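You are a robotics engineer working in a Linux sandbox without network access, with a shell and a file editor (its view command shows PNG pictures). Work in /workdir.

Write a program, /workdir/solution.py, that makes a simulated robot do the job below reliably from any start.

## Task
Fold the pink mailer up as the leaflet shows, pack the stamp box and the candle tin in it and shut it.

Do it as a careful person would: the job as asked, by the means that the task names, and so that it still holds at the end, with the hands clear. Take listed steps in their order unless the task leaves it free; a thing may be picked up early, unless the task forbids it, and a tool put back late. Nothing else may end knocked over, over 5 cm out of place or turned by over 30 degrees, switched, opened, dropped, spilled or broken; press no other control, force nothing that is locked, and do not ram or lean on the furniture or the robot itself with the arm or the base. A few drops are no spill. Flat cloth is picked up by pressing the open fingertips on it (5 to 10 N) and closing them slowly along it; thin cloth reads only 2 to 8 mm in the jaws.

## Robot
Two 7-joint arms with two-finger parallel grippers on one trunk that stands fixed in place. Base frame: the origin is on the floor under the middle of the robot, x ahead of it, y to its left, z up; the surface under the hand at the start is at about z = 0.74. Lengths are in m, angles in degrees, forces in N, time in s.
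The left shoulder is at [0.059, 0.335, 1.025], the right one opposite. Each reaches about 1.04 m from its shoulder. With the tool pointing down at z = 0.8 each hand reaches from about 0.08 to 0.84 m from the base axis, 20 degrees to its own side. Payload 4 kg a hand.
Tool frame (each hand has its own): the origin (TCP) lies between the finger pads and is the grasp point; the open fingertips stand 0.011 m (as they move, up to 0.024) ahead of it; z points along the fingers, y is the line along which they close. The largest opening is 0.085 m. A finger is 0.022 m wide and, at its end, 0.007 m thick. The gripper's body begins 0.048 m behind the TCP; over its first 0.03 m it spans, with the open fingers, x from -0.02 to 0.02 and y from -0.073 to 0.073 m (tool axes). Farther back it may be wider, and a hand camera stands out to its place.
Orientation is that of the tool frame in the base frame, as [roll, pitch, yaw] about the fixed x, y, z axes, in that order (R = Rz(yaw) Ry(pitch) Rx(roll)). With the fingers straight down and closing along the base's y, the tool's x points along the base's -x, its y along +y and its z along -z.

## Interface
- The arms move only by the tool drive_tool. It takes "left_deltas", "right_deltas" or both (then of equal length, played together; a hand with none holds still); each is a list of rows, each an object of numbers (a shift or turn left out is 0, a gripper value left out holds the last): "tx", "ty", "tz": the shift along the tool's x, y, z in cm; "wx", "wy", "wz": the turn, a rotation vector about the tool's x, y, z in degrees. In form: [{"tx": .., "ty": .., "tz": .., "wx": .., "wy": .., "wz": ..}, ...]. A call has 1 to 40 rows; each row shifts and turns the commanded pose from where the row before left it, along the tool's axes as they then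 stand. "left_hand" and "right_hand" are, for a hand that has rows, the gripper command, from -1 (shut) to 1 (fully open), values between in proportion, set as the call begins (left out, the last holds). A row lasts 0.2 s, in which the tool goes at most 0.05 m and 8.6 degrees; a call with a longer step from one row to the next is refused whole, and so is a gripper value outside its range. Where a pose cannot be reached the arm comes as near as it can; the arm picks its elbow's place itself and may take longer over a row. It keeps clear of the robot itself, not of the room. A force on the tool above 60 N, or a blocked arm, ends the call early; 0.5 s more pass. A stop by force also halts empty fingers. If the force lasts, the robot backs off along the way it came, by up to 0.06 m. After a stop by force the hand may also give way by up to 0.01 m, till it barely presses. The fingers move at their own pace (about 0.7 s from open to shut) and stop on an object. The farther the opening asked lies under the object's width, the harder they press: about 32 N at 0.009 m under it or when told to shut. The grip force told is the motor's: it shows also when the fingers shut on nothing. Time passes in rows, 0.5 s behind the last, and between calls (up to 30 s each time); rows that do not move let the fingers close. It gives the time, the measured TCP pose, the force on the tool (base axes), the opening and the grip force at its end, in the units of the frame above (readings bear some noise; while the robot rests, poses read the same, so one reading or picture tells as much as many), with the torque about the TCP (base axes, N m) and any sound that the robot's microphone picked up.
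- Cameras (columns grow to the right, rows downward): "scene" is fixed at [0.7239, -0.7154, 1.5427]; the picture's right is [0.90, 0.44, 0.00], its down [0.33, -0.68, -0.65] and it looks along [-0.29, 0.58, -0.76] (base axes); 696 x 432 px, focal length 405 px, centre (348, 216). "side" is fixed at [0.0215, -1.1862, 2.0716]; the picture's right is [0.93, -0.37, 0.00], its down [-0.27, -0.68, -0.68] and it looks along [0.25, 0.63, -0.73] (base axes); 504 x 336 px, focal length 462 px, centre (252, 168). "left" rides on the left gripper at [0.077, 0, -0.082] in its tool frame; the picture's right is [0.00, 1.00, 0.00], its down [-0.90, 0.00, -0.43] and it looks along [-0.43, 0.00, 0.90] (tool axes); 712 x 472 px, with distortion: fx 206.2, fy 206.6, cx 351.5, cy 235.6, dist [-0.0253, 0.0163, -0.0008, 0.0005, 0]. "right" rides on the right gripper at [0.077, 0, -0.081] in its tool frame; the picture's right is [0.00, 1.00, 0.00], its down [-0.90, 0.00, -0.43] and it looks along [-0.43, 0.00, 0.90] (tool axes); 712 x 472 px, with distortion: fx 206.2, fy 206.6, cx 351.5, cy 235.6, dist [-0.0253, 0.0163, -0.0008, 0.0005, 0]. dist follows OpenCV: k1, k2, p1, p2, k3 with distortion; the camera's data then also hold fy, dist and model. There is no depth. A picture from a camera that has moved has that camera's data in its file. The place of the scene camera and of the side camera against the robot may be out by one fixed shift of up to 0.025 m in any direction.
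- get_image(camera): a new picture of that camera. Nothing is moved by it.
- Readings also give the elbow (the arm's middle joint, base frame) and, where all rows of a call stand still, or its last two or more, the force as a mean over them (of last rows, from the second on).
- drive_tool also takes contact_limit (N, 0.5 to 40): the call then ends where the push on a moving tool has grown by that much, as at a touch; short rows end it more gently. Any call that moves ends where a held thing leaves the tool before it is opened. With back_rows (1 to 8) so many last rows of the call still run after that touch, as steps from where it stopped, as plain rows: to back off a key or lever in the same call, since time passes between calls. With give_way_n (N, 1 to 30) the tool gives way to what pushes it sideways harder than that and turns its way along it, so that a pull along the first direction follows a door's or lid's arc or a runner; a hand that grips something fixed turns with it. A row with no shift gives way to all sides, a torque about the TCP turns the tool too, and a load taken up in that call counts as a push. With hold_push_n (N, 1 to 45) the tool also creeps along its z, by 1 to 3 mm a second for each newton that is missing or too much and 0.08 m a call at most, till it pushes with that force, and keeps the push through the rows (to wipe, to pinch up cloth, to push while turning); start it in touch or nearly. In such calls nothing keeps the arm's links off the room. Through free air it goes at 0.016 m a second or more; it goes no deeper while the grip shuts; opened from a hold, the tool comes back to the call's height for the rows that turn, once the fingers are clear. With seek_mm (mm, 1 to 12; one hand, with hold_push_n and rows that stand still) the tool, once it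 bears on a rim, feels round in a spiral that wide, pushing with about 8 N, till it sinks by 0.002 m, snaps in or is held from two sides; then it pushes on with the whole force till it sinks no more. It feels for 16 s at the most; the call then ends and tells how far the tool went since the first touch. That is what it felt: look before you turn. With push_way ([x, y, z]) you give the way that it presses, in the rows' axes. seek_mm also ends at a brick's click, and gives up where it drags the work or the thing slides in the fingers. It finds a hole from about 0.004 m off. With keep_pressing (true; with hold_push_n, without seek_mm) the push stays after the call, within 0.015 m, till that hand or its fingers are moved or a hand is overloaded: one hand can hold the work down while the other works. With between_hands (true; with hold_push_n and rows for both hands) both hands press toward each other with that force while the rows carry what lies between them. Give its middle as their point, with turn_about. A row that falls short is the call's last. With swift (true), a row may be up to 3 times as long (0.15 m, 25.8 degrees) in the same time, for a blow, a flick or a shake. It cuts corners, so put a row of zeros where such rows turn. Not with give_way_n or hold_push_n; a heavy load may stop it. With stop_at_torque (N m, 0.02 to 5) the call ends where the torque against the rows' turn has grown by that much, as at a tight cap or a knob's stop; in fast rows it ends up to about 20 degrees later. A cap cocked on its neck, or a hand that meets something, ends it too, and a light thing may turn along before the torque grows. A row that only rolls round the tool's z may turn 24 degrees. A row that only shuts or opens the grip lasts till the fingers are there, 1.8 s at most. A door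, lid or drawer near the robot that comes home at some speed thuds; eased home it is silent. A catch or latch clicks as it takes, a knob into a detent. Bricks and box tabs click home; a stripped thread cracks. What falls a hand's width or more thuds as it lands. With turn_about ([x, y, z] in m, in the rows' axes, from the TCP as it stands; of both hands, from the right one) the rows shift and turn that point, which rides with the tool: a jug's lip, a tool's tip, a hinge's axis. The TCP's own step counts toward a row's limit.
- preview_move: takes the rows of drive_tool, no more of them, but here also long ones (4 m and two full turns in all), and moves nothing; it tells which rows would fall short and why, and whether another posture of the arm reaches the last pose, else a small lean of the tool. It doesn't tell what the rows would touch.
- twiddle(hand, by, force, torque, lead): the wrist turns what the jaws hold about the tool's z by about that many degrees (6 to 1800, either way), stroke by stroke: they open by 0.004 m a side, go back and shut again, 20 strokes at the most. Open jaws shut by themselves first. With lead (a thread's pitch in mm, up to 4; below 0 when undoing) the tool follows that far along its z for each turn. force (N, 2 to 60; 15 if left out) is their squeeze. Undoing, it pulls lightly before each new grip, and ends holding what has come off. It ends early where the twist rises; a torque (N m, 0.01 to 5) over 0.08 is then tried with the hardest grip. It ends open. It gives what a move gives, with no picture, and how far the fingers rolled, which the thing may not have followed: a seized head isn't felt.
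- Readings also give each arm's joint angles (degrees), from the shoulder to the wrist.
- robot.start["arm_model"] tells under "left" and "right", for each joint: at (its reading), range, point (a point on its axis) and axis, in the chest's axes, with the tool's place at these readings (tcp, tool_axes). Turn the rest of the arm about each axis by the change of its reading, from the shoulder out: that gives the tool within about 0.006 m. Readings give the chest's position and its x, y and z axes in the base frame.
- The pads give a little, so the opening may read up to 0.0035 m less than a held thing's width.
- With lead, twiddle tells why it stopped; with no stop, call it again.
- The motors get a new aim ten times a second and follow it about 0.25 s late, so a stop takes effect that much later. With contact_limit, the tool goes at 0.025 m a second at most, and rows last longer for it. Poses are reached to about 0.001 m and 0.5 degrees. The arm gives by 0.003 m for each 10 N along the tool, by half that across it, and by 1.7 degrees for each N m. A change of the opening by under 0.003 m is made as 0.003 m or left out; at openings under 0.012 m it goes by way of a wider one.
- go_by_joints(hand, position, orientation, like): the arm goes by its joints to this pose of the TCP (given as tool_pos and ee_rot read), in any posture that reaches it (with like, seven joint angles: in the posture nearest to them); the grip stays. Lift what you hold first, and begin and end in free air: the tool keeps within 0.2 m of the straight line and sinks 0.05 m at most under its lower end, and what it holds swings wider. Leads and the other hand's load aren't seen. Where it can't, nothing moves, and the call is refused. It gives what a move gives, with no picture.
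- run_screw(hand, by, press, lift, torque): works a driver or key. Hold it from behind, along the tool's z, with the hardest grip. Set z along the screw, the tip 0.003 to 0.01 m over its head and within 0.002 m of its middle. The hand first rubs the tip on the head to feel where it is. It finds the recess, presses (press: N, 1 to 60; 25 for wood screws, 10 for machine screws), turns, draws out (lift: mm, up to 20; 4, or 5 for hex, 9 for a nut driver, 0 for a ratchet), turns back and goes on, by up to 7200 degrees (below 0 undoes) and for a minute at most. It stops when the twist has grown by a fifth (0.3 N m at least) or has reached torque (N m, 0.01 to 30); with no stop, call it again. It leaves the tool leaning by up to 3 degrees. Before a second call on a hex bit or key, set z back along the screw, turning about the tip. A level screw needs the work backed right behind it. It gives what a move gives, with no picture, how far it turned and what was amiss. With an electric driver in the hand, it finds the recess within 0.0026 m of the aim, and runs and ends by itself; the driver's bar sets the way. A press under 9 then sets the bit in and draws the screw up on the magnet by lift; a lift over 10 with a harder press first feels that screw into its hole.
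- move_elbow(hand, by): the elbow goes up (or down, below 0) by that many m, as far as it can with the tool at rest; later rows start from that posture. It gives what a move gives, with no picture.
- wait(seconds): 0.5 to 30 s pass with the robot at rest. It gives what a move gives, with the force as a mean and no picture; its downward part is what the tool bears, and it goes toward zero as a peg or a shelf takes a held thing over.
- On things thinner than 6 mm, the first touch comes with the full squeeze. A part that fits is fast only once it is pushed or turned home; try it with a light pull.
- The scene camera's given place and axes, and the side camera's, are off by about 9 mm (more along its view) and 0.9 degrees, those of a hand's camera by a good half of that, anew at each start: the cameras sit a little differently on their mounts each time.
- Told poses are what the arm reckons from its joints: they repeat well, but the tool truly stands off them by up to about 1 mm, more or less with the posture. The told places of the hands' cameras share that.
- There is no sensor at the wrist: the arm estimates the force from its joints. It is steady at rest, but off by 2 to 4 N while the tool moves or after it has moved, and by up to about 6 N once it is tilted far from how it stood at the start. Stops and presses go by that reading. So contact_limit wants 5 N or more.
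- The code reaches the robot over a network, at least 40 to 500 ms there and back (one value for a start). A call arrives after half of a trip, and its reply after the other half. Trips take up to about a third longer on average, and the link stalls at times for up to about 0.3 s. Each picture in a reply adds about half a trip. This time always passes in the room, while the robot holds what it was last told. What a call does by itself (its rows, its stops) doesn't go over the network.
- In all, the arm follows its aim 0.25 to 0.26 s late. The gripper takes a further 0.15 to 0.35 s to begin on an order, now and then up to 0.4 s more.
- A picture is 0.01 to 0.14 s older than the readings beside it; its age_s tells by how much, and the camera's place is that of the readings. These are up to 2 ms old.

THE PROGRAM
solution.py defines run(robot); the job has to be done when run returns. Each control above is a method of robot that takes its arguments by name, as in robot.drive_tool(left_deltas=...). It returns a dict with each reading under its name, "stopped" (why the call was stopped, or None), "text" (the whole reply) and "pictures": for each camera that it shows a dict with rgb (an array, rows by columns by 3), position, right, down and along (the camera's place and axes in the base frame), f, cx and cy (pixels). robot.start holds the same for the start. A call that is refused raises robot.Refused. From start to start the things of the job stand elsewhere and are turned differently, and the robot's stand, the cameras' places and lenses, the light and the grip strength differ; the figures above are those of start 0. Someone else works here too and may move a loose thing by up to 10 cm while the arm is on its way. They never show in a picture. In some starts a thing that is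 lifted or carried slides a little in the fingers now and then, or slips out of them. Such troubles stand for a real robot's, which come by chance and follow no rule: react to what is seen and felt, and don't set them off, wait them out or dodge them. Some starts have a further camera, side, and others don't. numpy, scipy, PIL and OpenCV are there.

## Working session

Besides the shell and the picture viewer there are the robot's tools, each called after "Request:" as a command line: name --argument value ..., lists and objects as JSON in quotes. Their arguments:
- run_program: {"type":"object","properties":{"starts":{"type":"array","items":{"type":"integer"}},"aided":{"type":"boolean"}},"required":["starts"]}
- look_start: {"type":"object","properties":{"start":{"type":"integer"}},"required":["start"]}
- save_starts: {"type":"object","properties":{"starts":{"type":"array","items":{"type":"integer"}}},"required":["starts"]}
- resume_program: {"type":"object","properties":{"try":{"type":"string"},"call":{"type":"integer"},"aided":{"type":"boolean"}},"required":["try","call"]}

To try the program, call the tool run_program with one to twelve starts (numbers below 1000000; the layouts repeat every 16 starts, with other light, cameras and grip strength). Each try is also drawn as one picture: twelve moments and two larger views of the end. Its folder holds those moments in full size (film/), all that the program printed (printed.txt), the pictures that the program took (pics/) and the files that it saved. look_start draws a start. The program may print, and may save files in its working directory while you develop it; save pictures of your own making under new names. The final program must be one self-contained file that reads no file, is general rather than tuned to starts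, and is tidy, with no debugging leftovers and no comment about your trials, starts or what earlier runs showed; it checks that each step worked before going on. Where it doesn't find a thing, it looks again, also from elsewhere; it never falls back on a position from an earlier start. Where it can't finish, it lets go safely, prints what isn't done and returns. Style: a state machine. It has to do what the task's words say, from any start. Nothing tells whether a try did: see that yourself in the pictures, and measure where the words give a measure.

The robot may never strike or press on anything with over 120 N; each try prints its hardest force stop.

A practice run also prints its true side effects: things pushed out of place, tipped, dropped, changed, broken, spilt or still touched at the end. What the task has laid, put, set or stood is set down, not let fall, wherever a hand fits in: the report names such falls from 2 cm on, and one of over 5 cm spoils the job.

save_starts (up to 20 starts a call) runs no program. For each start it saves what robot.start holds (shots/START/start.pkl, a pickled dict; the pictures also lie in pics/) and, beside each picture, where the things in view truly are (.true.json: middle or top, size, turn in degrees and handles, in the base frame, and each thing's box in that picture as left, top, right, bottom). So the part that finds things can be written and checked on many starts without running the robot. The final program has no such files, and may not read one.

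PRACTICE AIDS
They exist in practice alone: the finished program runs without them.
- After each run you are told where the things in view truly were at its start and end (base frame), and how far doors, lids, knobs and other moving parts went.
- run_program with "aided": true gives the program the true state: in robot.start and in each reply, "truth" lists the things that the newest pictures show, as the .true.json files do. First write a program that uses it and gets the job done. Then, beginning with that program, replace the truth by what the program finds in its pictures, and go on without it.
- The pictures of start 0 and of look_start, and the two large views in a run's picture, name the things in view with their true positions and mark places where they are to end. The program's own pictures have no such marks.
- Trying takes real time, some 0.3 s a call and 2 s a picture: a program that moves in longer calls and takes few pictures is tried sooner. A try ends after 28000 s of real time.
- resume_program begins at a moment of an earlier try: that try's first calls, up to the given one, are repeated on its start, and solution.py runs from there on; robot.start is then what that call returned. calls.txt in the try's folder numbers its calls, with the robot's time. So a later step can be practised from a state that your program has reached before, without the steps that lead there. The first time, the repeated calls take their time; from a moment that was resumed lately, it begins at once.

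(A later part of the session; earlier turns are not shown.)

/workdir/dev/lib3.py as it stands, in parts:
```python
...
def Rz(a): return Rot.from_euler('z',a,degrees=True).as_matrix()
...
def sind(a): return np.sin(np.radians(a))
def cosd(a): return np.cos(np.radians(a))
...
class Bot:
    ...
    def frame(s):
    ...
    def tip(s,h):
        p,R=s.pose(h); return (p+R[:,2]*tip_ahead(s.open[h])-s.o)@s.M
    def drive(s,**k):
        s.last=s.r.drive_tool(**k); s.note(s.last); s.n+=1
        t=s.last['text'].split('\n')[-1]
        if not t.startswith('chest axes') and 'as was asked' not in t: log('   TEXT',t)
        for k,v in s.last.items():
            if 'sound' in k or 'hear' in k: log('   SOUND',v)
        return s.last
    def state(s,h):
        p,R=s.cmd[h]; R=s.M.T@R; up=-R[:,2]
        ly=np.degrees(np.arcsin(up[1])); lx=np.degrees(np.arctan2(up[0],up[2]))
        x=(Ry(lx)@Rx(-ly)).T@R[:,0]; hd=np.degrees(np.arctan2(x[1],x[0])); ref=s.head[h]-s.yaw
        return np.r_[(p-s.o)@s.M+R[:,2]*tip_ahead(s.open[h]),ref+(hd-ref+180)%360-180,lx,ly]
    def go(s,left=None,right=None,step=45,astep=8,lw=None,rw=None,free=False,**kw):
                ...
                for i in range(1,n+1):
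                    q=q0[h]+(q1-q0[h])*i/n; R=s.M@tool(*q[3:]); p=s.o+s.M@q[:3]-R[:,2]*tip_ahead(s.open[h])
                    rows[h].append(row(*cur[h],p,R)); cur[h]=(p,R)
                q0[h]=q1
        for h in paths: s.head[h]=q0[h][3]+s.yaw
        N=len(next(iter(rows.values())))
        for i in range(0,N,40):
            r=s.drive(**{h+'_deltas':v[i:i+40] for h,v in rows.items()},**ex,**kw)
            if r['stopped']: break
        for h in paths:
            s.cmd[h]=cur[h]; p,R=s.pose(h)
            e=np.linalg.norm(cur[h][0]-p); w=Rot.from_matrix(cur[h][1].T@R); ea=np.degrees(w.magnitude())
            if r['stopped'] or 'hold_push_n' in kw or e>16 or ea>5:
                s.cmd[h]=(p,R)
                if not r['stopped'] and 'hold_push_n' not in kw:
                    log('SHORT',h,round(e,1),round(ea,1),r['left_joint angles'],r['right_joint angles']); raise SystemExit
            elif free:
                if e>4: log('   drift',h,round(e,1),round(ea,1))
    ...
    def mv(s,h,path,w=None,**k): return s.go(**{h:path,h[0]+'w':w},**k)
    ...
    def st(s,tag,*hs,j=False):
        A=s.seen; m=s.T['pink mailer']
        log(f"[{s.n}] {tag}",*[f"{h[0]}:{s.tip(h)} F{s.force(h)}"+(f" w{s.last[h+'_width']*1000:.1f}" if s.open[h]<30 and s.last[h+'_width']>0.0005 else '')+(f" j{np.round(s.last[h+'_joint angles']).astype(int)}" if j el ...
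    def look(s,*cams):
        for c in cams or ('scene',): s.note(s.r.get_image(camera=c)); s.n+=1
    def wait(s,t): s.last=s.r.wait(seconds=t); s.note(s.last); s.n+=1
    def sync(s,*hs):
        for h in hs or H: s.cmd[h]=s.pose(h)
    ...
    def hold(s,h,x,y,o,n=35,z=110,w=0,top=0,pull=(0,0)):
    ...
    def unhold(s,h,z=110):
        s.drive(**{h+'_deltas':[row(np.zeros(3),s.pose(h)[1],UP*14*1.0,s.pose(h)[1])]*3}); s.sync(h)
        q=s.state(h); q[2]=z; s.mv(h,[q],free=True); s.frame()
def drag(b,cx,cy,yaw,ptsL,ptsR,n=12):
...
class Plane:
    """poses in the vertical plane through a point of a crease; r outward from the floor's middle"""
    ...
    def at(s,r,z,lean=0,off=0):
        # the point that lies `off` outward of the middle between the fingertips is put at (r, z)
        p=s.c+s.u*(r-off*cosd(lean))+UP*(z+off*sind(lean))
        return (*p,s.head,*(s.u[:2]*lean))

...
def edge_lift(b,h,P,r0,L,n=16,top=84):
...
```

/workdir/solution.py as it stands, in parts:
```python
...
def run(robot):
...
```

```bash
cd /workdir
cat > dev/steps.py <<'E'
def hand(s): return 'right' if s>0 else 'left'
def hd(s,a): return a if s>0 else 180-a
def relook(b): b.look('scene','left','right'); b.frame()
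def travel(b,h,q,z=200,w=None):
    a=b.state(h); a[2]=max(a[2],z); c=np.array(q,float); c[2]=max(c[2],z)
    b.mv(h,[a,c],free=True,w=w)
def park(b,h,z=200):
    s=1 if h=='right' else -1
    travel(b,h,(s*260,-30,z,b.state(h)[3],0,0),z)
def flat_stage(b):
    b.hold('left',-20,30,(180,-30,10),n=40,pull=(0,-7))
    P=Plane((0,-1),(-22,0),270); travel(b,'right',P.at(125,100,0,-11),100)
    edge_lift(b,'right',P,51.5,63); b.unhold('left')
    b.mv('right',[(200,-100,150,270,0,0),(250,0,150,0,0,0)],free=True); relook(b)
    inner_lift(b,1)
    b.mv('right',[(150,200,150,90,0,0)],free=True); relook(b)
    b.hold('left',0,135,(180,-25,-15),n=40,pull=(0,7))
    edge_lift(b,'right',Plane((0,1),(10,0),90),214.2,56); b.unhold('left')
    b.go(left=[(-250,0,150,180,0,0)],right=[(100,100,150,0,10,0)],free=True); relook(b)
    inner_lift(b,-1)
def inner_lift(b,s):
    o=hand(-s)
    b.hold(o,s*118,-22,(hd(-s,0),-s*30,0),n=35,pull=(s*6,0))
    edge_lift(b,hand(s),Plane((s,0),(0,-22),hd(s,0)),163.2,61,n=14,top=80); b.unhold(o)
def side_hold(b,s,n=35,pull=(0,0)):
    b.hold(hand(s),s*152,0,(hd(s,0),s*25,0),n=n,w=66,pull=pull)
def grab(b,h,P,r0,L,a0,z=30,w=40):
    A=lambda a,pen,dz: P.at(r0+(L-pen)*cosd(a),L*sind(a)-dz,0,w/2)
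    b.mv(h,[A(a0,-10,-60),A(a0,-10,14)],w=w,free=True)
    b.mv(h,[A(a0,2,14),A(60,1,16),A(80,0,22)],step=8); b.st('hooked',h)
    b.mv(h,[P.at(r0,z,0,0)],step=10); b.mv(h,[P.at(r0,z,0,0)]*5,w=0); b.st('pinched',h,j=True)
def back_carry(b):
    P=Plane((0,1),(-20,0),0); h='right'
    grab(b,h,P,214.2,56,44)
    C=lambda a: P.at(51.5+162*cosd(a),1.3+162*sind(a)+29,0)
    b.mv(h,[C(a) for a in (10,20,35,50,65,80,95,110,125,137)],step=14); b.st('carried',h,j=True)
    b.wait(3); b.mv(h,[C(a) for a in (120,105,90,74)],step=20); b.st('back',h)
    b.mv(h,[C(74)]*4,w=30); q=np.array(C(74)); q[2]+=50; b.mv(h,[q],free=True); b.look('scene','right'); b.st('released')
def back_over(b,top=157):
    P=Plane((0,1),(-30,0),90); h='right'
    def A(a,out=0,r=52):
        return P.at(51.5+r*cosd(a)+(1.3+out)*sind(a),1.3+r*sind(a)-(1.3+out)*cosd(a),np.clip(128-a,0,38),-11)
    q=np.array(A(70,28)); q2=q+[260,0,0,0,0,0]
    b.mv(h,[(230,90,240,0,0,0),(230,100,110,90,0,20),q2,q],w=0,free=True); b.st('behind',h,j=True)
    for aa in ((70,85),(100,115),(130,140),(150,top)): b.mv(h,[A(a) for a in aa],step=10); b.st(aa[-1],h)
    b.wait(8); b.look('scene','right'); b.st('held',h,j=True)
    b.mv(h,[A(a) for a in (140,120,100,85)]+[q],step=14); b.mv(h,[q2,(230,80,140,90,0,0)],free=True); b.look('scene','right'); b.st('back done')
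def front_over(b,top=157):
    P=Plane((0,-1),(-30,0),270); h='right'
    b.mv(h,[(230,-120,160,180,0,0),(150,-130,140,270,0,0),P.at(108,100,0,-11)],w=0,free=True)
    A=lambda a,r=52: P.at(51.5+r*cosd(a)+1.3*sind(a),1.3+r*sind(a)-1.3*cosd(a),0,-11)
    b.mv(h,[P.at(106,32,0,-11)],free=True)
    b.mv(h,[A(a) for a in (70,90,110,120,130,140,150,top)],step=10); b.st('over',h,j=True)
    b.wait(8); b.look('right'); b.st('held',h)
    b.mv(h,[A(a) for a in (130,110,90,70)],step=14); b.mv(h,[P.at(90,110,0,0)],free=True); b.look('scene','right'); b.st('front done')
E
cat > dev/mk <<'E'
#!/bin/bash
cd /workdir; cat dev/lib3.py dev/steps.py > solution.py; echo 'def run(robot):
    b=Bot(robot); relook(b); b.st("ready",*H,j=True)' >> solution.py; sed 's/^/    /' >> solution.py; python3 -m py_compile solution.py
E
chmod +x dev/mk; sed -n 14,22p runs/020_start7/calls.txt; dev/mk <<'E'
flat_stage(b)
b.go(left=[(-160,0,150,180,-10,0)],right=[(0,200,150,0,0,0)],free=True); relook(b)
side_hold(b,-1)
back_carry(b); back_over(b); front_over(b); b.unhold('left'); relook(b); b.st('end')
E
```

```text
14 23.8 s drive_tool
15 25.4 s drive_tool
16 26.5 s drive_tool
17 31.6 s drive_tool
18 31.8 s get_image
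19 31.9 s get_image
20 32.1 s get_image
21 34.3 s drive_tool
22 35.1 s drive_tool
```

Request:
resume_program --try "runs/020_start7" --call 17 --aided true

```text
start 7: the program ran to its end; ended at 247 s after 135 calls; force stops 0; side effects: none; picture: runs/023_start7/film.png
truly, at the start (base frame, m): pink mailer middle [0.481, 0.04, 0.741], turned -74.0 degrees; stamp box middle [0.653, -0.24, 0.751], turned 98.0 degrees; pink mailer inside top [0.485, 0.042, 0.743], turned -74.0 degrees; candle tin middle [0.374, 0.282, 0.753], turned 38.0 degrees; pink mailer left inner wall middle [0.426, 0.226, 0.741], turned to -0.0 degrees (shut 90.0, open 0.0); pink mailer left wall top middle [0.436, 0.194, 0.741], turned to -0.0 degrees (shut 90.0, open 0.0); pink mailer left back ear middle [0.527, 0.171, 0.741], turned to 0.0 degrees (shut 90.0, open 0.0); pink mailer left outer wall middle [0.446, 0.16, 0.741], turned to -0.0 degrees (shut 90.0, open 0.0); pink mailer left lid wing middle [0.609, 0.187, 0.741], turned to 0.0 degrees (shut 90.0, open 0.0); pink mailer left front ear middle [0.371, 0.126, 0.741], turned to -0.0 degrees (shut 90.0, open 0.0); pink mailer back wall middle [0.56, 0.064, 0.741], turned to -0.0 degrees (shut 90.0, open 0.0); pink mailer lid middle [0.639, 0.087, 0.741], turned to -0.0 degrees (shut 90.0, open 0.0); pink mailer tuck flap middle [0.713, 0.109, 0.741], turned to -0.0 degrees (shut 90.0, open 0.0); pink mailer front wall middle [0.401, 0.017, 0.741], turned to 0.0 degrees (shut 90.0, open 0.0)
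truly, at the end (base frame, m): pink mailer middle [0.391, -0.024, 0.742], turned -89.0 degrees; stamp box middle [0.653, -0.24, 0.751], turned 98.0 degrees; pink mailer inside top [0.395, -0.024, 0.743], turned -89.0 degrees; candle tin middle [0.374, 0.282, 0.753], turned 38.0 degrees; pink mailer left lid wing middle [0.445, 0.082, 0.854], turned to 0.3 degrees (shut 90.0, open 0.0); pink mailer left inner wall middle [0.388, 0.165, 0.759], turned to 35.2 degrees (shut 90.0, open 0.0); pink mailer front wall middle [0.339, -0.024, 0.773], turned to 89.0 degrees (shut 90.0, open 0.0); pink mailer left front ear middle [0.33, 0.087, 0.771], turned to -17.1 degrees (shut 90.0, open 0.0); pink mailer left back ear middle [0.447, 0.089, 0.771], turned to -12.1 degrees (shut 90.0, open 0.0); pink mailer left wall top middle [0.388, 0.136, 0.742], turned to -0.2 degrees (shut 90.0, open 0.0); pink mailer left outer wall middle [0.389, 0.101, 0.742], turned to 0.0 degrees (shut 90.0, open 0.0); pink mailer lid middle [0.447, -0.023, 0.854], turned to 0.9 degrees (shut 90.0, open 0.0); pink mailer tuck flap middle [0.449, -0.023, 0.932], turned to 2.0 degrees (shut 90.0, open 0.0); pink mailer back wall middle [0.444, -0.023, 0.773], turned to 87.1 degrees (shut 90.0, open 0.0); pink mailer right front ear middle [0.334, -0.136, 0.771], turned to -17.1 degrees (shut 90.0, open 0.0); pink mailer right lid wing middle [0.449, -0.128, 0.854], turned to 0.1 degrees (shut 90.0, open 0.0)
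truly, parts that move: pink mailer left inner wall turns from 90 (shut) to 0 (open) degrees: -0 at the start, -0 to 74.5 on the way, 35.2 at the end; pink mailer left wall top turns from 90 (shut) to 0 (open) degrees: -0 at the start, -0.7 to 13.1 on the way, -0.2 at the end; pink mailer left back ear turns from 90 (shut) to 0 (open) degrees: 0 at the start, -27.8 to 0.1 on the way, -12.1 at the end; pink mailer left outer wall turns from 90 (shut) to 0 (open) degrees: -0 at the start, -0 to -0 on the way, 0 at the end; pink mailer left lid wing turns from 90 (shut) to 0 (open) degrees: 0 at the start, 0 to 0.3 on the way, 0.3 at the end; pink mailer left front ear turns from 90 (shut) to 0 (open) degrees: -0 at the start, -38.3 to -0 on the way, -17.1 at the end; pink mailer back wall turns from 90 (shut) to 0 (open) degrees: -0 at the start, -0 to 148.2 on the way, 87.1 at the end; pink mailer lid turns from 90 (shut) to 0 (open) degrees: -0 at the start, -0 to 5.4 on the way, 0.9 at the end
```

```bash
cd /workdir; dev/l 170 | grep -v drift
```

```text
/workdir/runs/023_start7
[3] ready l:[-200.5   -0.6  149.8] F[ 1.7 -0.5 -0.7] j[  18   18   -9  112    3   50 -118] r:[ 100.2 -139.9  149.4] F[-0.4  0.5  1.5] j[-15  30 -82 125  36  57  92] |  | 
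[9] hold l:[-20.4  30.    7.1] F[ 0.5  4.1 39.7] j[  3  52 -29 105 -22  26 -89] |  | at [0. 0.] -90.0 
[13] table z=-6.6 r:[ -22.1 -132.5   -6.6] F[-1.3  0.7  2. ] j[ 23  52 -51 116  59  43  69] |  | at [-0.  0.] -90.0 
[15] edge r:[ -22.1 -125.5   -6.9] F[  2.3 -16.1   3.3] |  | at [-0.  0.] -90.0 
[16] 25 r:[ -22.5 -119.6   19.7] F[ -1.  -14.3   1.5] | F=25 | at [-0.  0.] -90.0 
[17] 55 r:[-22.3 -97.4  46.5] F[-0.7 -5.2  1.3] | F=58 | at [-0.  0.] -90.0 
[18] top r:[-22.1 -63.3  43.7] F[-2.1 -1.9  3.2] | F=91 | at [-0.  0.] -90.0 
[19] released r:[ -21.4 -122.8   42.2] F[ 0.2 -0.8  0.8] | F=43 | at [-0.  0.] -90.0 
[32] hold l:[118.1 -22.3   7.2] F[-4.5 -0.5 33.7] j[  26   50  -28  109  -26    3 -105] | F=43 | at [ 0. -0.] -90.0 
[35] table z=0.2 r:[242.3 -21.5   0.2] F[-1.2  0.6  0.8] j[   9   34   -5  130   16   17 -117] | F=43 | at [ 0. -0.] -90.0 
[37] edge r:[235.2 -22.2   0.3] F[14.5  2.2  3. ] | F=43 | at [ 0. -0.] -90.0 
[38] 25 r:[229.7 -22.3  26.5] F[12.7  0.6  5.6] | F=43 rt=12 ri=13 | at [ 0. -0.] -90.0 
[39] 55 r:[207.1 -22.1  50.1] F[ 2.3 -0.3  0.9] | F=43 rt=14 ri=45 | at [ 0. -0.] -90.0 
[40] top r:[180.6 -21.9  44.9] F[2.8 0.8 1.6] | F=43 rt=13 ri=73 | at [ 0. -0.] -90.0 
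[41] released r:[235.  -21.4  45.9] F[0.1 0.4 0.8] | F=43 ri=34 | at [ 0. -0.] -90.0 
[54] hold l:[  0.6 135.    6.5] F[-0.3 -7.2 39.8] j[ 16  48 -21 109 -22  -2 -98] | F=43 | at [-0. -0.] -90.0 
[57] table z=-0.0 r:[  9.9 287.9  -0. ] F[-0.9  1.7  2.9] j[ 17  69 -26  46  26  68 -37] | F=43 | at [-0. -0.] -90.0 
[59] edge r:[  9.8 282.1   3.5] F[-4.  16.5  2.3] | F=43 T=3 | at [-0. -0.] -90.0 
[60] 25 r:[ 10.2 276.8  24.3] F[-1.  12.8  1. ] | F=43 T=25 | at [-0. -0.] -90.0 
[61] 55 r:[ 10.1 258.1  47.2] F[0.4 7.2 5.6] | F=43 T=55 | at [-0. -0.] -90.0 
[62] top r:[ 11.  225.2  35.6] F[-1.   4.3 -2. ] | F=43 T=92 | at [-0. -0.] -90.0 
[63] released r:[  9.6 280.4  39.6] F[ 0.3 -1.5  0.9] | F=43 T=45 | at [-0. -0.] -90.0 
[76] hold r:[-118.1  -22.4    7.3] F[ 7.  -1.6 36.2] j[  18   49  -32  116  -20    0 -105] | F=43 | at [-0.  0.] -90.0 
[79] table z=-0.1 l:[-241.4  -21.2   -0.1] F[-0.5  0.5 -0.2] j[  25   34    4  128   -3   18 -109] | F=43 | at [0. 0.] -90.0 
[81] edge l:[-234.8  -22.5   -0.1] F[-14.    2.6   3.1] | F=43 | at [0. 0.] -90.0 
[82] 25 l:[-229.6  -22.4   25.8] F[-12.2   0.4   3.3] | F=43 lt=11 li=13 | at [0. 0.] -90.0 
[83] 55 l:[-206.2  -22.4   50.1] F[-3.2 -1.1  0.3] | F=43 lt=13 li=46 | at [0. 0.] -90.0 
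[84] top l:[-178.9  -21.9   44.5] F[-1.4 -1.5  0. ] | F=43 lt=12 li=74 | at [0. 0.] -90.0 
[85] released l:[-233.4  -22.1   46.3] F[-0.1 -0.6  0. ] | F=43 li=35 | at [0. 0.] -90.0 
[98] hold l:[-150.3   -0.     3.6] F[ 3.  -1.  32.9] j[-10  44 -29 128 -43   7 -58] | F=43 T=45 li=35 | at [-0. -0.] -90.0 
[100] hooked r:[-20.1 204.7  33.5] F[-0.6  2.6  2. ] | F=43 T=80 li=35 | at [-0. -0.] -90.0 
[102] pinched r:[-20.1 214.2  31.3] F[-0.1  0.3  3.2] w2.9 j[  31   58    0   60    0   62 -120] | F=43 T=90 li=35 | at [-0. -0.] -90.0 
[103] carried r:[-20.8 -68.7 141.5] F[-0.1  0.1  5.2] w2.9 j[  49   24   -3  105    2   51 -143] | F=43 B=134 Lid=5 T=-49 li=35 | at [-0. -0.] -90.0 
[105] back r:[-20.   96.5 187.7] F[-0.6  0.3  4.7] w2.9 | F=43 B=72 Lid=3 T=15 li=35 | at [-0. -0.] -90.0 
[109] released | F=43 B=73 T=2 li=35 | at [-0. -0.] -90.0 
[110] behind r:[-30.2 104.9  32.6] F[0.6 2.1 0. ] j[ 25  82 -17  20  -2 113 -33] | F=43 B=73 T=2 li=35 | at [-0. -0.] -90.0 
[111] 85 r:[-30.1  67.2  46.2] F[ 1.5  0.9 -0.4] | F=43 B=83 T=2 li=35 | at [-0. -0.] -90.0 
[112] 115 r:[-29.9  42.5  46.9] F[-0.1  1.5  1. ] | F=43 B=113 T=2 li=35 | at [-0. -0.] -90.0 
[113] 140 r:[-30.4  26.6  37.8] F[-1.3  4.9  3. ] | F=43 B=136 T=2 li=35 | at [-0. -0.] -90.0 
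[114] 157 r:[-30.6  23.3  34.1] F[ 4.5  7.6 18.2] | F=43 B=141 T=2 lbe=-6 rbe=-6 li=35 | at [-0. -0.] -90.0 
[117] held r:[-30.5  19.4  29. ] F[ 3.   4.5 10.6] j[ 37  42 -11  98  11  41 -53] | F=43 B=148 T=2 lbe=-28 rbe=-28 li=35 | at [-0. -1.] -90.0 
[121] back done | F=43 B=87 lbe=-12 rbe=-12 li=35 ri=34 | at [-0. -1.] -90.0 
[124] over r:[-29.5 -20.2  33.3] F[  5.2 -14.2  23.2] j[ 22  46 -40 102  39  47 100] | F=142 B=87 T=2 lfe=-8 rfe=-8 lbe=-12 rbe=-12 li=35 | at [-0.  2.] -89.0 
[126] held r:[-29.9 -15.9  26.9] F[ 2.1 -4.6  9.5] | F=151 B=87 T=2 lfe=-38 rfe=-38 lbe=-12 rbe=-12 li=35 | at [-0.  2.] -89.0 
[130] front done | F=89 B=87 T=2 lfe=-17 rfe=-17 lbe=-12 li=35 | at [-0.  2.] -89.0 
   TEXT stopped in row 2 (left hand): the held thing left the tool; the commanded pose is now the measured one
[135] end | F=89 B=87 T=2 lfe=-17 rfe=-17 lbe=-12 li=35 | at [0. 0.] -89.0 
```

```bash
cd /workdir; tail -1 runs/023_start7/calls.txt
cat >> dev/steps.py <<'E'
def box_head(s): return 270 if s>0 else -90
EAR={1:[(-32,39,42,0),(0,39,42,0),(30,38,42,-5),(60,37,40,-12),(90,35,32,-15),(120,35,25,-20),(150,35,15,-22),(175,35,12,-22)],
    -1:[(-36,37,10,-13),(0,37,12,-13),(30,36,22,-12),(60,35,28,-8),(90,35,30,-2),(120,35,26,5),(150,35,18,10),(175,35,15,10)]}
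def ear_pose(s,f,a,z=10):
    T=np.array(EAR[f],float); R,lx,ly=[np.interp(a,T[:,0],T[:,k]) for k in (1,2,3)]
    sup=1.3+11*abs(cosd(a))+6.5*abs(sind(a)); be=a-np.degrees(np.arcsin(sup/R))
    return (s*(90+R*cosd(be)),f*(51.5-R*sind(be)),z,box_head(s),s*lx,ly)
def ear(b,s,f,top=160):
    h=hand(s); a0=EAR[f][0][0]; q=np.array(ear_pose(s,f,a0))
    if f>0: pre=[q+[s*110,-20,110,0,-s*20,0],q+[s*50,0,40,0,0,0]]
    else: pre=[q+[0,0,110,0,0,0],q+[0,0,30,0,0,0]]
    b.mv(h,pre,w=0,free=True); b.mv(h,[q],free=True); b.st(f'ear {s} {f}',h,j=True)
    for aa in ((-15,0,15,30),(45,60),(75,90),(105,120),(135,150),(top,)): b.mv(h,[ear_pose(s,f,a) for a in aa],step=10); b.st(aa[-1],h)
    b.wait(8); b.look(h); b.st('held',h,j=True)
    b.mv(h,[ear_pose(s,f,a) for a in (140,120,100,80)],step=14)
    q=np.array(ear_pose(s,f,80)); b.mv(h,[q+[s*20,0,20,0,0,0],q+[s*100,0,120,0,-s*20,0]],free=True); b.look('scene',h); b.st('ear done')
def floor_hold(b,s):
    b.hold(hand(s),s*25,-10,(box_head(s),s*10,-5),n=35)
E
dev/mk <<'E'
b.go(left=[(-250,-60,200,180,0,0),(-200,-80,200,-90,0,0)],right=[(260,-30,150,270,0,0)],free=True); relook(b)
floor_hold(b,-1)
ear(b,1,-1); ear(b,1,1)
E
```

```text
152 246.4 s get_image
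```

Request:
resume_program --try "runs/023_start7" --call 152 --aided true

```text
start 7: the program ran to its end; ended at 270 s after 15 calls; force stops 0; side effects: order box is still touched; picture: runs/024_start7/film.png
truly, at the start (base frame, m): pink mailer middle [0.481, 0.04, 0.741], turned -74.0 degrees; stamp box middle [0.653, -0.24, 0.751], turned 98.0 degrees; pink mailer inside top [0.485, 0.042, 0.743], turned -74.0 degrees; candle tin middle [0.374, 0.282, 0.753], turned 38.0 degrees; pink mailer left inner wall middle [0.426, 0.226, 0.741], turned to -0.0 degrees (shut 90.0, open 0.0); pink mailer left wall top middle [0.436, 0.194, 0.741], turned to -0.0 degrees (shut 90.0, open 0.0); pink mailer left back ear middle [0.527, 0.171, 0.741], turned to 0.0 degrees (shut 90.0, open 0.0); pink mailer left outer wall middle [0.446, 0.16, 0.741], turned to -0.0 degrees (shut 90.0, open 0.0); pink mailer left lid wing middle [0.609, 0.187, 0.741], turned to 0.0 degrees (shut 90.0, open 0.0); pink mailer left front ear middle [0.371, 0.126, 0.741], turned to -0.0 degrees (shut 90.0, open 0.0); pink mailer back wall middle [0.56, 0.064, 0.741], turned to -0.0 degrees (shut 90.0, open 0.0); pink mailer lid middle [0.639, 0.087, 0.741], turned to -0.0 degrees (shut 90.0, open 0.0); pink mailer tuck flap middle [0.713, 0.109, 0.741], turned to -0.0 degrees (shut 90.0, open 0.0); pink mailer front wall middle [0.401, 0.017, 0.741], turned to 0.0 degrees (shut 90.0, open 0.0)
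truly, at the end (base frame, m): pink mailer middle [0.391, -0.024, 0.741], turned -89.0 degrees; stamp box middle [0.653, -0.24, 0.751], turned 98.0 degrees; pink mailer inside top [0.395, -0.024, 0.743], turned -89.0 degrees; candle tin middle [0.374, 0.282, 0.753], turned 38.0 degrees; pink mailer right front ear middle [0.334, -0.136, 0.771], turned to -17.1 degrees (shut 90.0, open 0.0); pink mailer front wall middle [0.339, -0.025, 0.773], turned to 89.0 degrees (shut 90.0, open 0.0); pink mailer back wall middle [0.444, -0.023, 0.773], turned to 87.1 degrees (shut 90.0, open 0.0); pink mailer left front ear middle [0.33, 0.087, 0.771], turned to -17.1 degrees (shut 90.0, open 0.0); pink mailer left outer wall middle [0.389, 0.101, 0.742], turned to 0.0 degrees (shut 90.0, open 0.0); pink mailer right outer wall middle [0.393, -0.149, 0.741], turned to 0.0 degrees (shut 90.0, open 0.0); pink mailer left back ear middle [0.447, 0.089, 0.771], turned to -12.1 degrees (shut 90.0, open 0.0); pink mailer right wall top middle [0.394, -0.184, 0.742], turned to 0.9 degrees (shut 90.0, open 0.0); pink mailer lid middle [0.447, -0.023, 0.854], turned to 0.9 degrees (shut 90.0, open 0.0); pink mailer right inner wall middle [0.394, -0.212, 0.759], turned to 34.1 degrees (shut 90.0, open 0.0); pink mailer left wall top middle [0.388, 0.136, 0.742], turned to -0.2 degrees (shut 90.0, open 0.0); pink mailer left lid wing middle [0.445, 0.082, 0.854], turned to 0.3 degrees (shut 90.0, open 0.0)
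truly, parts that move: pink mailer left inner wall turns from 90 (shut) to 0 (open) degrees: -0 at the start, -0 to 74.5 on the way, 35.2 at the end; pink mailer left wall top turns from 90 (shut) to 0 (open) degrees: -0 at the start, -0.7 to 13.1 on the way, -0.2 at the end; pink mailer left back ear turns from 90 (shut) to 0 (open) degrees: 0 at the start, -27.8 to 0.1 on the way, -12.1 at the end; pink mailer left outer wall turns from 90 (shut) to 0 (open) degrees: -0 at the start, -0 to -0 on the way, 0 at the end; pink mailer left lid wing turns from 90 (shut) to 0 (open) degrees: 0 at the start, 0 to 0.3 on the way, 0.3 at the end; pink mailer left front ear turns from 90 (shut) to 0 (open) degrees: -0 at the start, -38.3 to -0 on the way, -17.1 at the end; pink mailer back wall turns from 90 (shut) to 0 (open) degrees: -0 at the start, -0 to 148.2 on the way, 87.1 at the end; pink mailer lid turns from 90 (shut) to 0 (open) degrees: -0 at the start, -0 to 5.4 on the way, 0.9 at the end
```

```bash
cd /workdir; dev/l 190 | grep -v drift
```

```text
/workdir/runs/024_start7
[3] ready l:[-151.9   -2.2  109.4] F[ 0.2  0.9 -0.8] j[ -1  24 -16 125 -37  31 -72] r:[-30.6 -89.9 109. ] F[-0.5  1.2  0.3] j[ 23  35 -47 107  32  52  96] | F=89 B=87 T=2 lfe=-17 rfe=-17 lbe
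[13] hold l:[-24.9  -9.6   2.9] F[-2.2 -1.3 33.8] j[ 32  40 -15 116  24  15 114] | F=89 B=87 lfe=-17 rfe=-17 lbe=-12 rbe=-12 li=35 | at [0. 0.] -89.0 
SHORT right 20.5 0.2 [31.7, 39.9, -15.4, 116.2, 23.5, 14.8, 113.8] [-10.4, 66.1, -85.9, 145.0, 96.2, 70.2, 42.2]
```

```bash
cd /workdir
cat >> dev/steps.py <<'E'
def drag2(b,cx,cy,yaw,L,R,n=12,z=60,gain=1.15):
    b.go(left=[(*L[:2],z,*L[2:]),(*L[:2],10,*L[2:])],right=[(*R[:2],z,*R[2:]),(*R[:2],10,*R[2:])],lw=0,rw=0,free=True)
    b.drive(left_deltas=[{}]*4,right_deltas=[{}]*4,hold_push_n=n); b.sync()
    zz=[b.tip(h)[2] for h in H]
    d=(np.array([cx,cy,740])-b.o)@b.M*gain; da=(yaw-b.yaw)*gain
    P=[[(*(d*t+Rz(da*t)@[*p[:2],0])[:2],k,p[2]+da*t,*(Rz(da*t)@[*p[3:],0])[:2]) for t in np.linspace(0,1,6)[1:]] for p,k in zip((L,R),zz)]
    b.go(left=P[0],right=P[1],step=8,hold_push_n=n); b.st('dragged',*H)
    b.go(left=[(*P[0][-1][:2],z+40,*P[0][-1][3:])],right=[(*P[1][-1][:2],z+40,*P[1][-1][3:])],free=True); relook(b)
E
dev/mk <<'E'
b.go(left=[(-160,0,160,180,-20,0)],right=[(200,-60,160,270,0,0),(200,-40,160,0,10,0)],free=True); relook(b)
drag2(b,490,-10,-90,(-145,0,180,-22,0),(145,0,0,22,0),z=100)
b.go(left=[(-250,-60,200,180,0,0),(-200,-80,200,-90,0,0)],right=[(250,-80,200,0,0,0),(220,-80,180,270,0,0)],free=True); relook(b); b.st('moved',*H,j=True)
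floor_hold(b,-1)
ear(b,1,-1); ear(b,1,1)
E
```

```text
(no output)
```

Request:
resume_program --try "runs/023_start7" --call 152 --aided true

```text
start 7: the program ran to its end; ended at 313 s after 43 calls; force stops 0; side effects: order box is still touched; order box lid is still touched; order box right dust is still touched; order box right inner is still touched; order box does not stay where it was left; picture: runs/025_start7/film.png
truly, at the start (base frame, m): pink mailer middle [0.481, 0.04, 0.741], turned -74.0 degrees; stamp box middle [0.653, -0.24, 0.751], turned 98.0 degrees; pink mailer inside top [0.485, 0.042, 0.743], turned -74.0 degrees; candle tin middle [0.374, 0.282, 0.753], turned 38.0 degrees; pink mailer left inner wall middle [0.426, 0.226, 0.741], turned to -0.0 degrees (shut 90.0, open 0.0); pink mailer left wall top middle [0.436, 0.194, 0.741], turned to -0.0 degrees (shut 90.0, open 0.0); pink mailer left back ear middle [0.527, 0.171, 0.741], turned to 0.0 degrees (shut 90.0, open 0.0); pink mailer left outer wall middle [0.446, 0.16, 0.741], turned to -0.0 degrees (shut 90.0, open 0.0); pink mailer left lid wing middle [0.609, 0.187, 0.741], turned to 0.0 degrees (shut 90.0, open 0.0); pink mailer left front ear middle [0.371, 0.126, 0.741], turned to -0.0 degrees (shut 90.0, open 0.0); pink mailer back wall middle [0.56, 0.064, 0.741], turned to -0.0 degrees (shut 90.0, open 0.0); pink mailer lid middle [0.639, 0.087, 0.741], turned to -0.0 degrees (shut 90.0, open 0.0); pink mailer tuck flap middle [0.713, 0.109, 0.741], turned to -0.0 degrees (shut 90.0, open 0.0); pink mailer front wall middle [0.401, 0.017, 0.741], turned to 0.0 degrees (shut 90.0, open 0.0)
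truly, at the end (base frame, m): pink mailer middle [0.476, 0.014, 0.743], turned -103.0 degrees; stamp box middle [0.653, -0.24, 0.751], turned 98.0 degrees; pink mailer inside top [0.479, 0.013, 0.745], turned -103.0 degrees; candle tin middle [0.374, 0.282, 0.753], turned 38.0 degrees; pink mailer right back ear middle [0.495, -0.105, 0.775], turned to 5.8 degrees (shut 90.0, open 0.0); pink mailer front wall middle [0.422, 0.028, 0.774], turned to 82.8 degrees (shut 90.0, open 0.0); pink mailer back wall middle [0.523, 0.004, 0.775], turned to 95.6 degrees (shut 90.0, open 0.0); pink mailer right wall top middle [0.439, -0.141, 0.749], turned to 0.6 degrees (shut 90.0, open 0.0); pink mailer right outer wall middle [0.447, -0.107, 0.747], turned to 2.1 degrees (shut 90.0, open 0.0); pink mailer right inner wall middle [0.432, -0.169, 0.766], turned to 29.3 degrees (shut 90.0, open 0.0); pink mailer right lid wing middle [0.491, -0.095, 0.858], turned to 0.1 degrees (shut 90.0, open 0.0); pink mailer lid middle [0.516, 0.007, 0.856], turned to -0.2 degrees (shut 90.0, open 0.0); pink mailer right front ear middle [0.423, -0.064, 0.778], turned to 91.4 degrees (shut 90.0, open 0.0); pink mailer left front ear middle [0.441, 0.138, 0.77], turned to -17.0 degrees (shut 90.0, open 0.0); pink mailer left outer wall middle [0.504, 0.136, 0.742], turned to 1.2 degrees (shut 90.0, open 0.0); pink mailer left back ear middle [0.553, 0.112, 0.771], turned to -12.1 degrees (shut 90.0, open 0.0)
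truly, parts that move: pink mailer left inner wall turns from 90 (shut) to 0 (open) degrees: -0 at the start, -0 to 35.2 on the way, 34.8 at the end; pink mailer left wall top turns from 90 (shut) to 0 (open) degrees: -0 at the start, -0.2 to 0.2 on the way, 0.2 at the end; pink mailer left back ear turns from 90 (shut) to 0 (open) degrees: 0 at the start, -12.1 to 0 on the way, -12.1 at the end; pink mailer left outer wall turns from 90 (shut) to 0 (open) degrees: -0 at the start, -0 to 1.2 on the way, 1.2 at the end; pink mailer left lid wing turns from 90 (shut) to 0 (open) degrees: 0 at the start, 0 to 0.3 on the way, 0.3 at the end; pink mailer left front ear turns from 90 (shut) to 0 (open) degrees: -0 at the start, -17.1 to -0 on the way, -17 at the end; pink mailer back wall turns from 90 (shut) to 0 (open) degrees: -0 at the start, -0 to 95.6 on the way, 95.6 at the end; pink mailer lid turns from 90 (shut) to 0 (open) degrees: -0 at the start, -0.2 to 0.9 on the way, -0.2 at the end
```

```bash
cd /workdir; dev/l 190 | grep -v drift
```

```text
/workdir/runs/025_start7
[3] ready l:[-152.    -2.3  109.3] F[ 0.2  0.9 -0.8] j[ -1  24 -16 125 -37  31 -72] r:[-30.6 -90.  109.3] F[-0.5  1.2  0.3] j[ 23  35 -47 107  32  52  96] | F=89 B=87 T=2 lfe=-17 rfe=-17 lbe
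[10] dragged l:[-155.7  115.1    5.9] F[-1.6 -6.1 10.9] r:[129.9 110.    6.5] F[ 2.7 -5.5 10.1] | lfe=-17 rfe=-17 lbe=-12 rbe=-12 li=35 ri=34 | at [-12.  95.] -91.0 
[18] moved l:[-199.6  -79.7  198.5] F[-0.   0.3 -0.2] j[-15  21 -48 105  18  62 141] r:[220.3 -78.9 177.9] F[0.8 1.5 1.1] j[-22  21 -50 110  19  57 143] | lfe=-17 rfe=-17 lbe=-12 rbe=-12 li=
[24] hold l:[-25.9  -9.6   2.6] F[-1.4 -0.8 34.3] j[ 13  48 -31 103  38  27 114] | F=89 B=82 lfe=-17 rfe=-17 lbe=-12 rbe=-12 li=35 | at [-0. -0.] -91.0 
[26] ear 1 -1 r:[108.9 -83.1   9.8] F[-1.   0.8  2.6] j[ 32  34   2 132  53  -3  94] | F=89 B=82 lfe=-17 rfe=-17 lbe=-12 ri=34 | at [-0. -0.] -91.0 
[27] 30 r:[126.1 -47.   10.2] F[ 0.7 -1.9  0.9] | F=89 B=82 lfe=-17 rfe=27 lbe=-12 rbe=-12 ri=34 | at [-0. -0.] -91.0 
[28] 60 r:[117.7 -28.3  11. ] F[0.3 2.1 3. ] | F=90 B=82 lfe=-17 rfe=57 lbe=-12 rbe=-12 ri=34 | at [-0. -0.] -91.0 
[29] 90 r:[ 98.3 -17.   11. ] F[ 1.5 -0.6  2. ] | F=88 B=82 lfe=-17 rfe=89 lbe=-12 rbe=-12 ri=34 | at [-0. -0.] -91.0 
[30] 120 r:[ 84.9 -16.1  10.8] F[1.2 1.  0.9] | F=88 B=82 lfe=-17 rfe=114 lbe=-12 rbe=-12 ri=34 | at [-0. -0.] -91.0 
[31] 150 r:[ 69.9 -22.2  10.8] F[0.3 0.9 0.3] | F=85 B=82 lfe=-17 rfe=144 lbe=-12 rbe=-12 ri=34 | at [-0. -0.] -91.0 
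[32] 160 r:[ 65.1 -26.8  11. ] F[ 1.1 -0.4  0.2] | F=83 B=82 lfe=-17 rfe=155 lbe=-12 rbe=-12 ri=34 | at [-0. -0.] -91.0 
[34] held r:[ 64.7 -26.8  11.1] F[ 1.1 -0.6  0.4] j[-16  67 -65  98  50  52 118] | F=83 B=82 lfe=-17 rfe=155 lbe=-12 rbe=-12 ri=34 | at [-0. -0.] -91.0 
[38] ear done | F=83 B=82 lfe=-17 rfe=91 lbe=-12 li=35 ri=34 | at [-0. -0.] -91.0 
[40] ear 1 1 r:[113.7  83.2  10.4] F[ 0.7 -0.2  0.9] j[-38  83 -74  93  49  43 145] | F=83 B=82 lfe=-17 rfe=91 lbe=-12 rbe=-12 ri=34 | at [-0. -0.] -91.0 
[41] 30 r:[129.7  49.4  10.9] F[2.8 4.7 1.6] | F=83 B=87 lfe=-17 rfe=91 lbe=-12 rbe=8 ri=35 | at [ 2. -4.] -94.0 
[42] 60 r:[129.3  32.   10. ] F[19.5  5.3  2.2] | F=83 B=91 lfe=-17 rfe=91 lbe=-12 rbe=5 ri=35 | at [ -2. -11.] -99.0 
SHORT right 18.8 4.8 [12.6, 47.6, -31.0, 102.9, 37.7, 29.4, 114.8] [-18.6, 50.2, -29.0, 124.3, 59.5, -16.1, 116.1]
```

```bash
cd /workdir; ls runs/025_start7/film; python3 - <<'E'
from PIL import Image
im=Image.open('runs/025_start7/film.png'); print(im.size)
w,h=im.size
im.crop((0,int(h*0.55),w,h)).save('dev/m.png')
E
```

```text
00_246s.png
01_247s.png
02_247s.png
03_256s.png
04_264s.png
05_273s.png
06_273s.png
07_288s.png
08_303s.png
09_305s.png
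10_305s.png
11_313s.png
(1280, 1000)
```

View /workdir/dev/m.png

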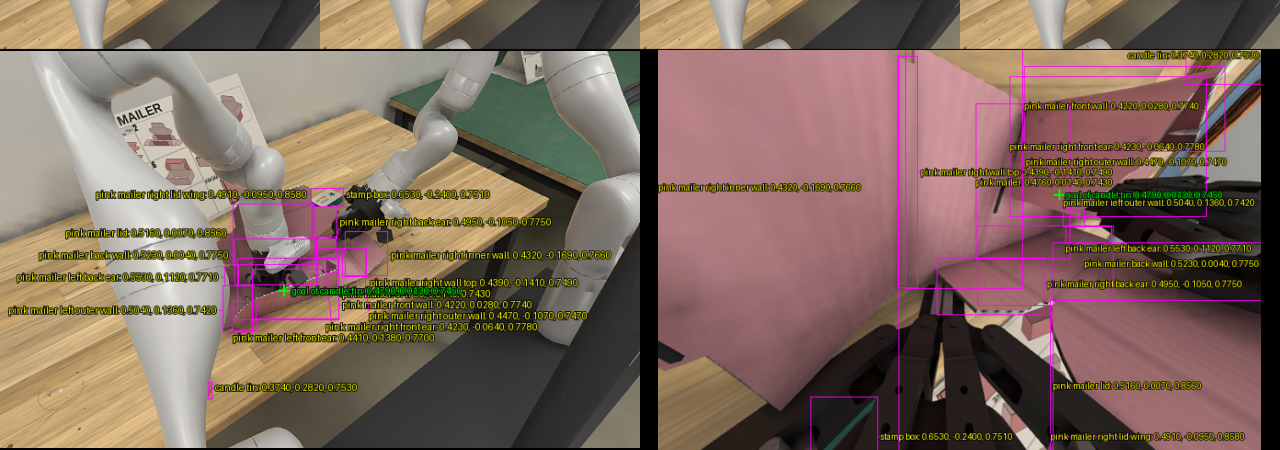

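```bash
cd /workdir; python3 - <<'E'
s=open('dev/steps.py').read()
a=s.index('EAR={'); e=s.index('def floor_hold')
s=s[:a]+'''EAR={1:[(-32,39,38,13,0),(0,39,38,13,0),(30,38,38,5,0),(60,37,38,-4,0),(90,35,37,-12,0),(120,35,28,-22,0),(150,35,15,-30,0),(175,35,10,-30,0)],
    -1:[(-36,37,10,-13,270),(0,37,12,-13,270),(30,36,22,-12,270),(60,35,28,-8,270),(90,35,30,-2,270),(120,35,26,5,270),(150,35,18,10,270),(175,35,15,10,270)]}
def ear_pose(s,f,a,z=10):
    T=np.array(EAR[f],float); R,lx,ly,head=[np.interp(a,T[:,0],T[:,k]) for k in (1,2,3,4)]
    ex,ey=(6.5,11) if f<0 else (9,6.5)
    sup=1.3+ey*abs(cosd(a))+ex*abs(sind(a)); be=a-np.degrees(np.arcsin(sup/R))
    return (s*(90+R*cosd(be)),f*(51.5-R*sind(be)),z+(2 if f>0 else -1),hd(s,head),s*lx,ly)
def ear(b,s,f,top=160):
    h=hand(s); a0=EAR[f][0][0]; q=np.array(ear_pose(s,f,a0))
    if f>0: pre=[q+[s*110,-20,130,0,-s*20,-13],q+[s*50,0,50,0,0,0]]
    else: pre=[q+[s*60,0,130,0,0,0],q+[0,0,40,0,0,0]]
    b.mv(h,pre,w=0,free=True); b.mv(h,[q],free=True); b.st(f'ear {s} {f}',h,j=True)
    for aa in ((-15,0,15,30),(45,60),(75,90),(105,120),(135,150,top)): b.mv(h,[ear_pose(s,f,a) for a in aa],step=10); b.st(aa[-1],h)
    b.wait(8); b.look(h); b.st('held',h,j=True)
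    b.mv(h,[ear_pose(s,f,a) for a in (140,120,100,80)],step=14)
    q=np.array(ear_pose(s,f,80)); b.mv(h,[q+[s*20,0,25,0,0,0],q+[s*100,-10,130,0,-s*20,0]],free=True); b.look('scene',h); b.st('ear done')
'''+s[e:]
open('dev/steps.py','w').write(s)
s=open('dev/lib3.py').read()
s=s.replace("            if r['stopped']: break\n","            if r['stopped']: break\n",1)
s=s.replace("q=s.state(h); q[2]=z; s.mv(h,[q],free=True); s.frame()","q=s.state(h); q[2]=z; s.mv(h,[q],free=True); s.frame()")
open('dev/lib3.py','w').write(s)
E
sed -n 160,168p runs/025_start7/calls.txt
dev/mk <<'E'
side_hold(b,1)
ear(b,-1,1); ear(b,-1,-1); b.unhold('right')
b.mv('left',[(-220,-30,160,180,0,0)],free=True); relook(b)
side_hold(b,-1)
ear(b,1,1); ear(b,1,-1); relook(b); b.st('end')
E
```

```text
160 257.8 s drive_tool
161 259.2 s drive_tool
162 263.1 s drive_tool
163 264.3 s drive_tool
164 264.4 s get_image
165 264.6 s get_image
166 264.7 s get_image
167 273.1 s drive_tool
168 273.2 s get_image
```

Request:
resume_program --try "runs/025_start7" --call 163 --aided true

```text
start 7: the program ran to its end; ended at 311 s after 27 calls; force stops 3, the hardest at 81 N; side effects: order box left front ear is still touched; order box right side is still touched; picture: runs/026_start7/film.png
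truly, at the start (base frame, m): pink mailer middle [0.481, 0.04, 0.741], turned -74.0 degrees; stamp box middle [0.653, -0.24, 0.751], turned 98.0 degrees; pink mailer inside top [0.485, 0.042, 0.743], turned -74.0 degrees; candle tin middle [0.374, 0.282, 0.753], turned 38.0 degrees; pink mailer left inner wall middle [0.426, 0.226, 0.741], turned to -0.0 degrees (shut 90.0, open 0.0); pink mailer left wall top middle [0.436, 0.194, 0.741], turned to -0.0 degrees (shut 90.0, open 0.0); pink mailer left back ear middle [0.527, 0.171, 0.741], turned to 0.0 degrees (shut 90.0, open 0.0); pink mailer left outer wall middle [0.446, 0.16, 0.741], turned to -0.0 degrees (shut 90.0, open 0.0); pink mailer left lid wing middle [0.609, 0.187, 0.741], turned to 0.0 degrees (shut 90.0, open 0.0); pink mailer left front ear middle [0.371, 0.126, 0.741], turned to -0.0 degrees (shut 90.0, open 0.0); pink mailer back wall middle [0.56, 0.064, 0.741], turned to -0.0 degrees (shut 90.0, open 0.0); pink mailer lid middle [0.639, 0.087, 0.741], turned to -0.0 degrees (shut 90.0, open 0.0); pink mailer tuck flap middle [0.713, 0.109, 0.741], turned to -0.0 degrees (shut 90.0, open 0.0); pink mailer front wall middle [0.401, 0.017, 0.741], turned to 0.0 degrees (shut 90.0, open 0.0)
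truly, at the end (base frame, m): pink mailer middle [0.494, -0.036, 0.762], turned -88.0 degrees; stamp box middle [0.653, -0.24, 0.751], turned 98.0 degrees; pink mailer inside top [0.498, -0.036, 0.763], turned -88.0 degrees; candle tin middle [0.374, 0.282, 0.753], turned 38.0 degrees; pink mailer right wall top middle [0.498, -0.181, 0.743], turned to 8.4 degrees (shut 90.0, open 0.0); pink mailer right outer wall middle [0.497, -0.153, 0.763], turned to -48.7 degrees (shut 90.0, open 0.0); pink mailer right inner wall middle [0.499, -0.214, 0.744], turned to 33.5 degrees (shut 90.0, open 0.0); pink mailer left front ear middle [0.461, 0.077, 0.759], turned to -14.9 degrees (shut 90.0, open 0.0); pink mailer left wall top middle [0.49, 0.122, 0.742], turned to 1.2 degrees (shut 90.0, open 0.0); pink mailer left inner wall middle [0.489, 0.15, 0.76], turned to 34.6 degrees (shut 90.0, open 0.0); pink mailer left outer wall middle [0.491, 0.087, 0.741], turned to 12.5 degrees (shut 90.0, open 0.0); pink mailer right front ear middle [0.466, -0.14, 0.809], turned to -21.9 degrees (shut 90.0, open 0.0); pink mailer left back ear middle [0.531, 0.065, 0.776], turned to 79.0 degrees (shut 90.0, open 0.0); pink mailer right back ear middle [0.562, -0.138, 0.812], turned to -12.1 degrees (shut 90.0, open 0.0); pink mailer left lid wing middle [0.575, 0.092, 0.844], turned to 0.3 degrees (shut 90.0, open 0.0); pink mailer front wall middle [0.468, -0.033, 0.779], turned to 145.4 degrees (shut 90.0, open 0.0)
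truly, parts that move: pink mailer left inner wall turns from 90 (shut) to 0 (open) degrees: -0 at the start, -0 to 35.2 on the way, 34.6 at the end; pink mailer left wall top turns from 90 (shut) to 0 (open) degrees: -0 at the start, -0.2 to 1.2 on the way, 1.2 at the end; pink mailer left back ear turns from 90 (shut) to 0 (open) degrees: 0 at the start, -12.1 to 134 on the way, 79 at the end; pink mailer left outer wall turns from 90 (shut) to 0 (open) degrees: -0 at the start, -0 to 12.5 on the way, 12.5 at the end; pink mailer left lid wing turns from 90 (shut) to 0 (open) degrees: 0 at the start, 0 to 0.3 on the way, 0.3 at the end; pink mailer left front ear turns from 90 (shut) to 0 (open) degrees: -0 at the start, -18.9 to -0 on the way, -14.9 at the end; pink mailer back wall turns from 90 (shut) to 0 (open) degrees: -0 at the start, -0 to 87.1 on the way, 72.2 at the end; pink mailer lid turns from 90 (shut) to 0 (open) degrees: -0 at the start, -0 to 0.9 on the way, 0.9 at the end
```

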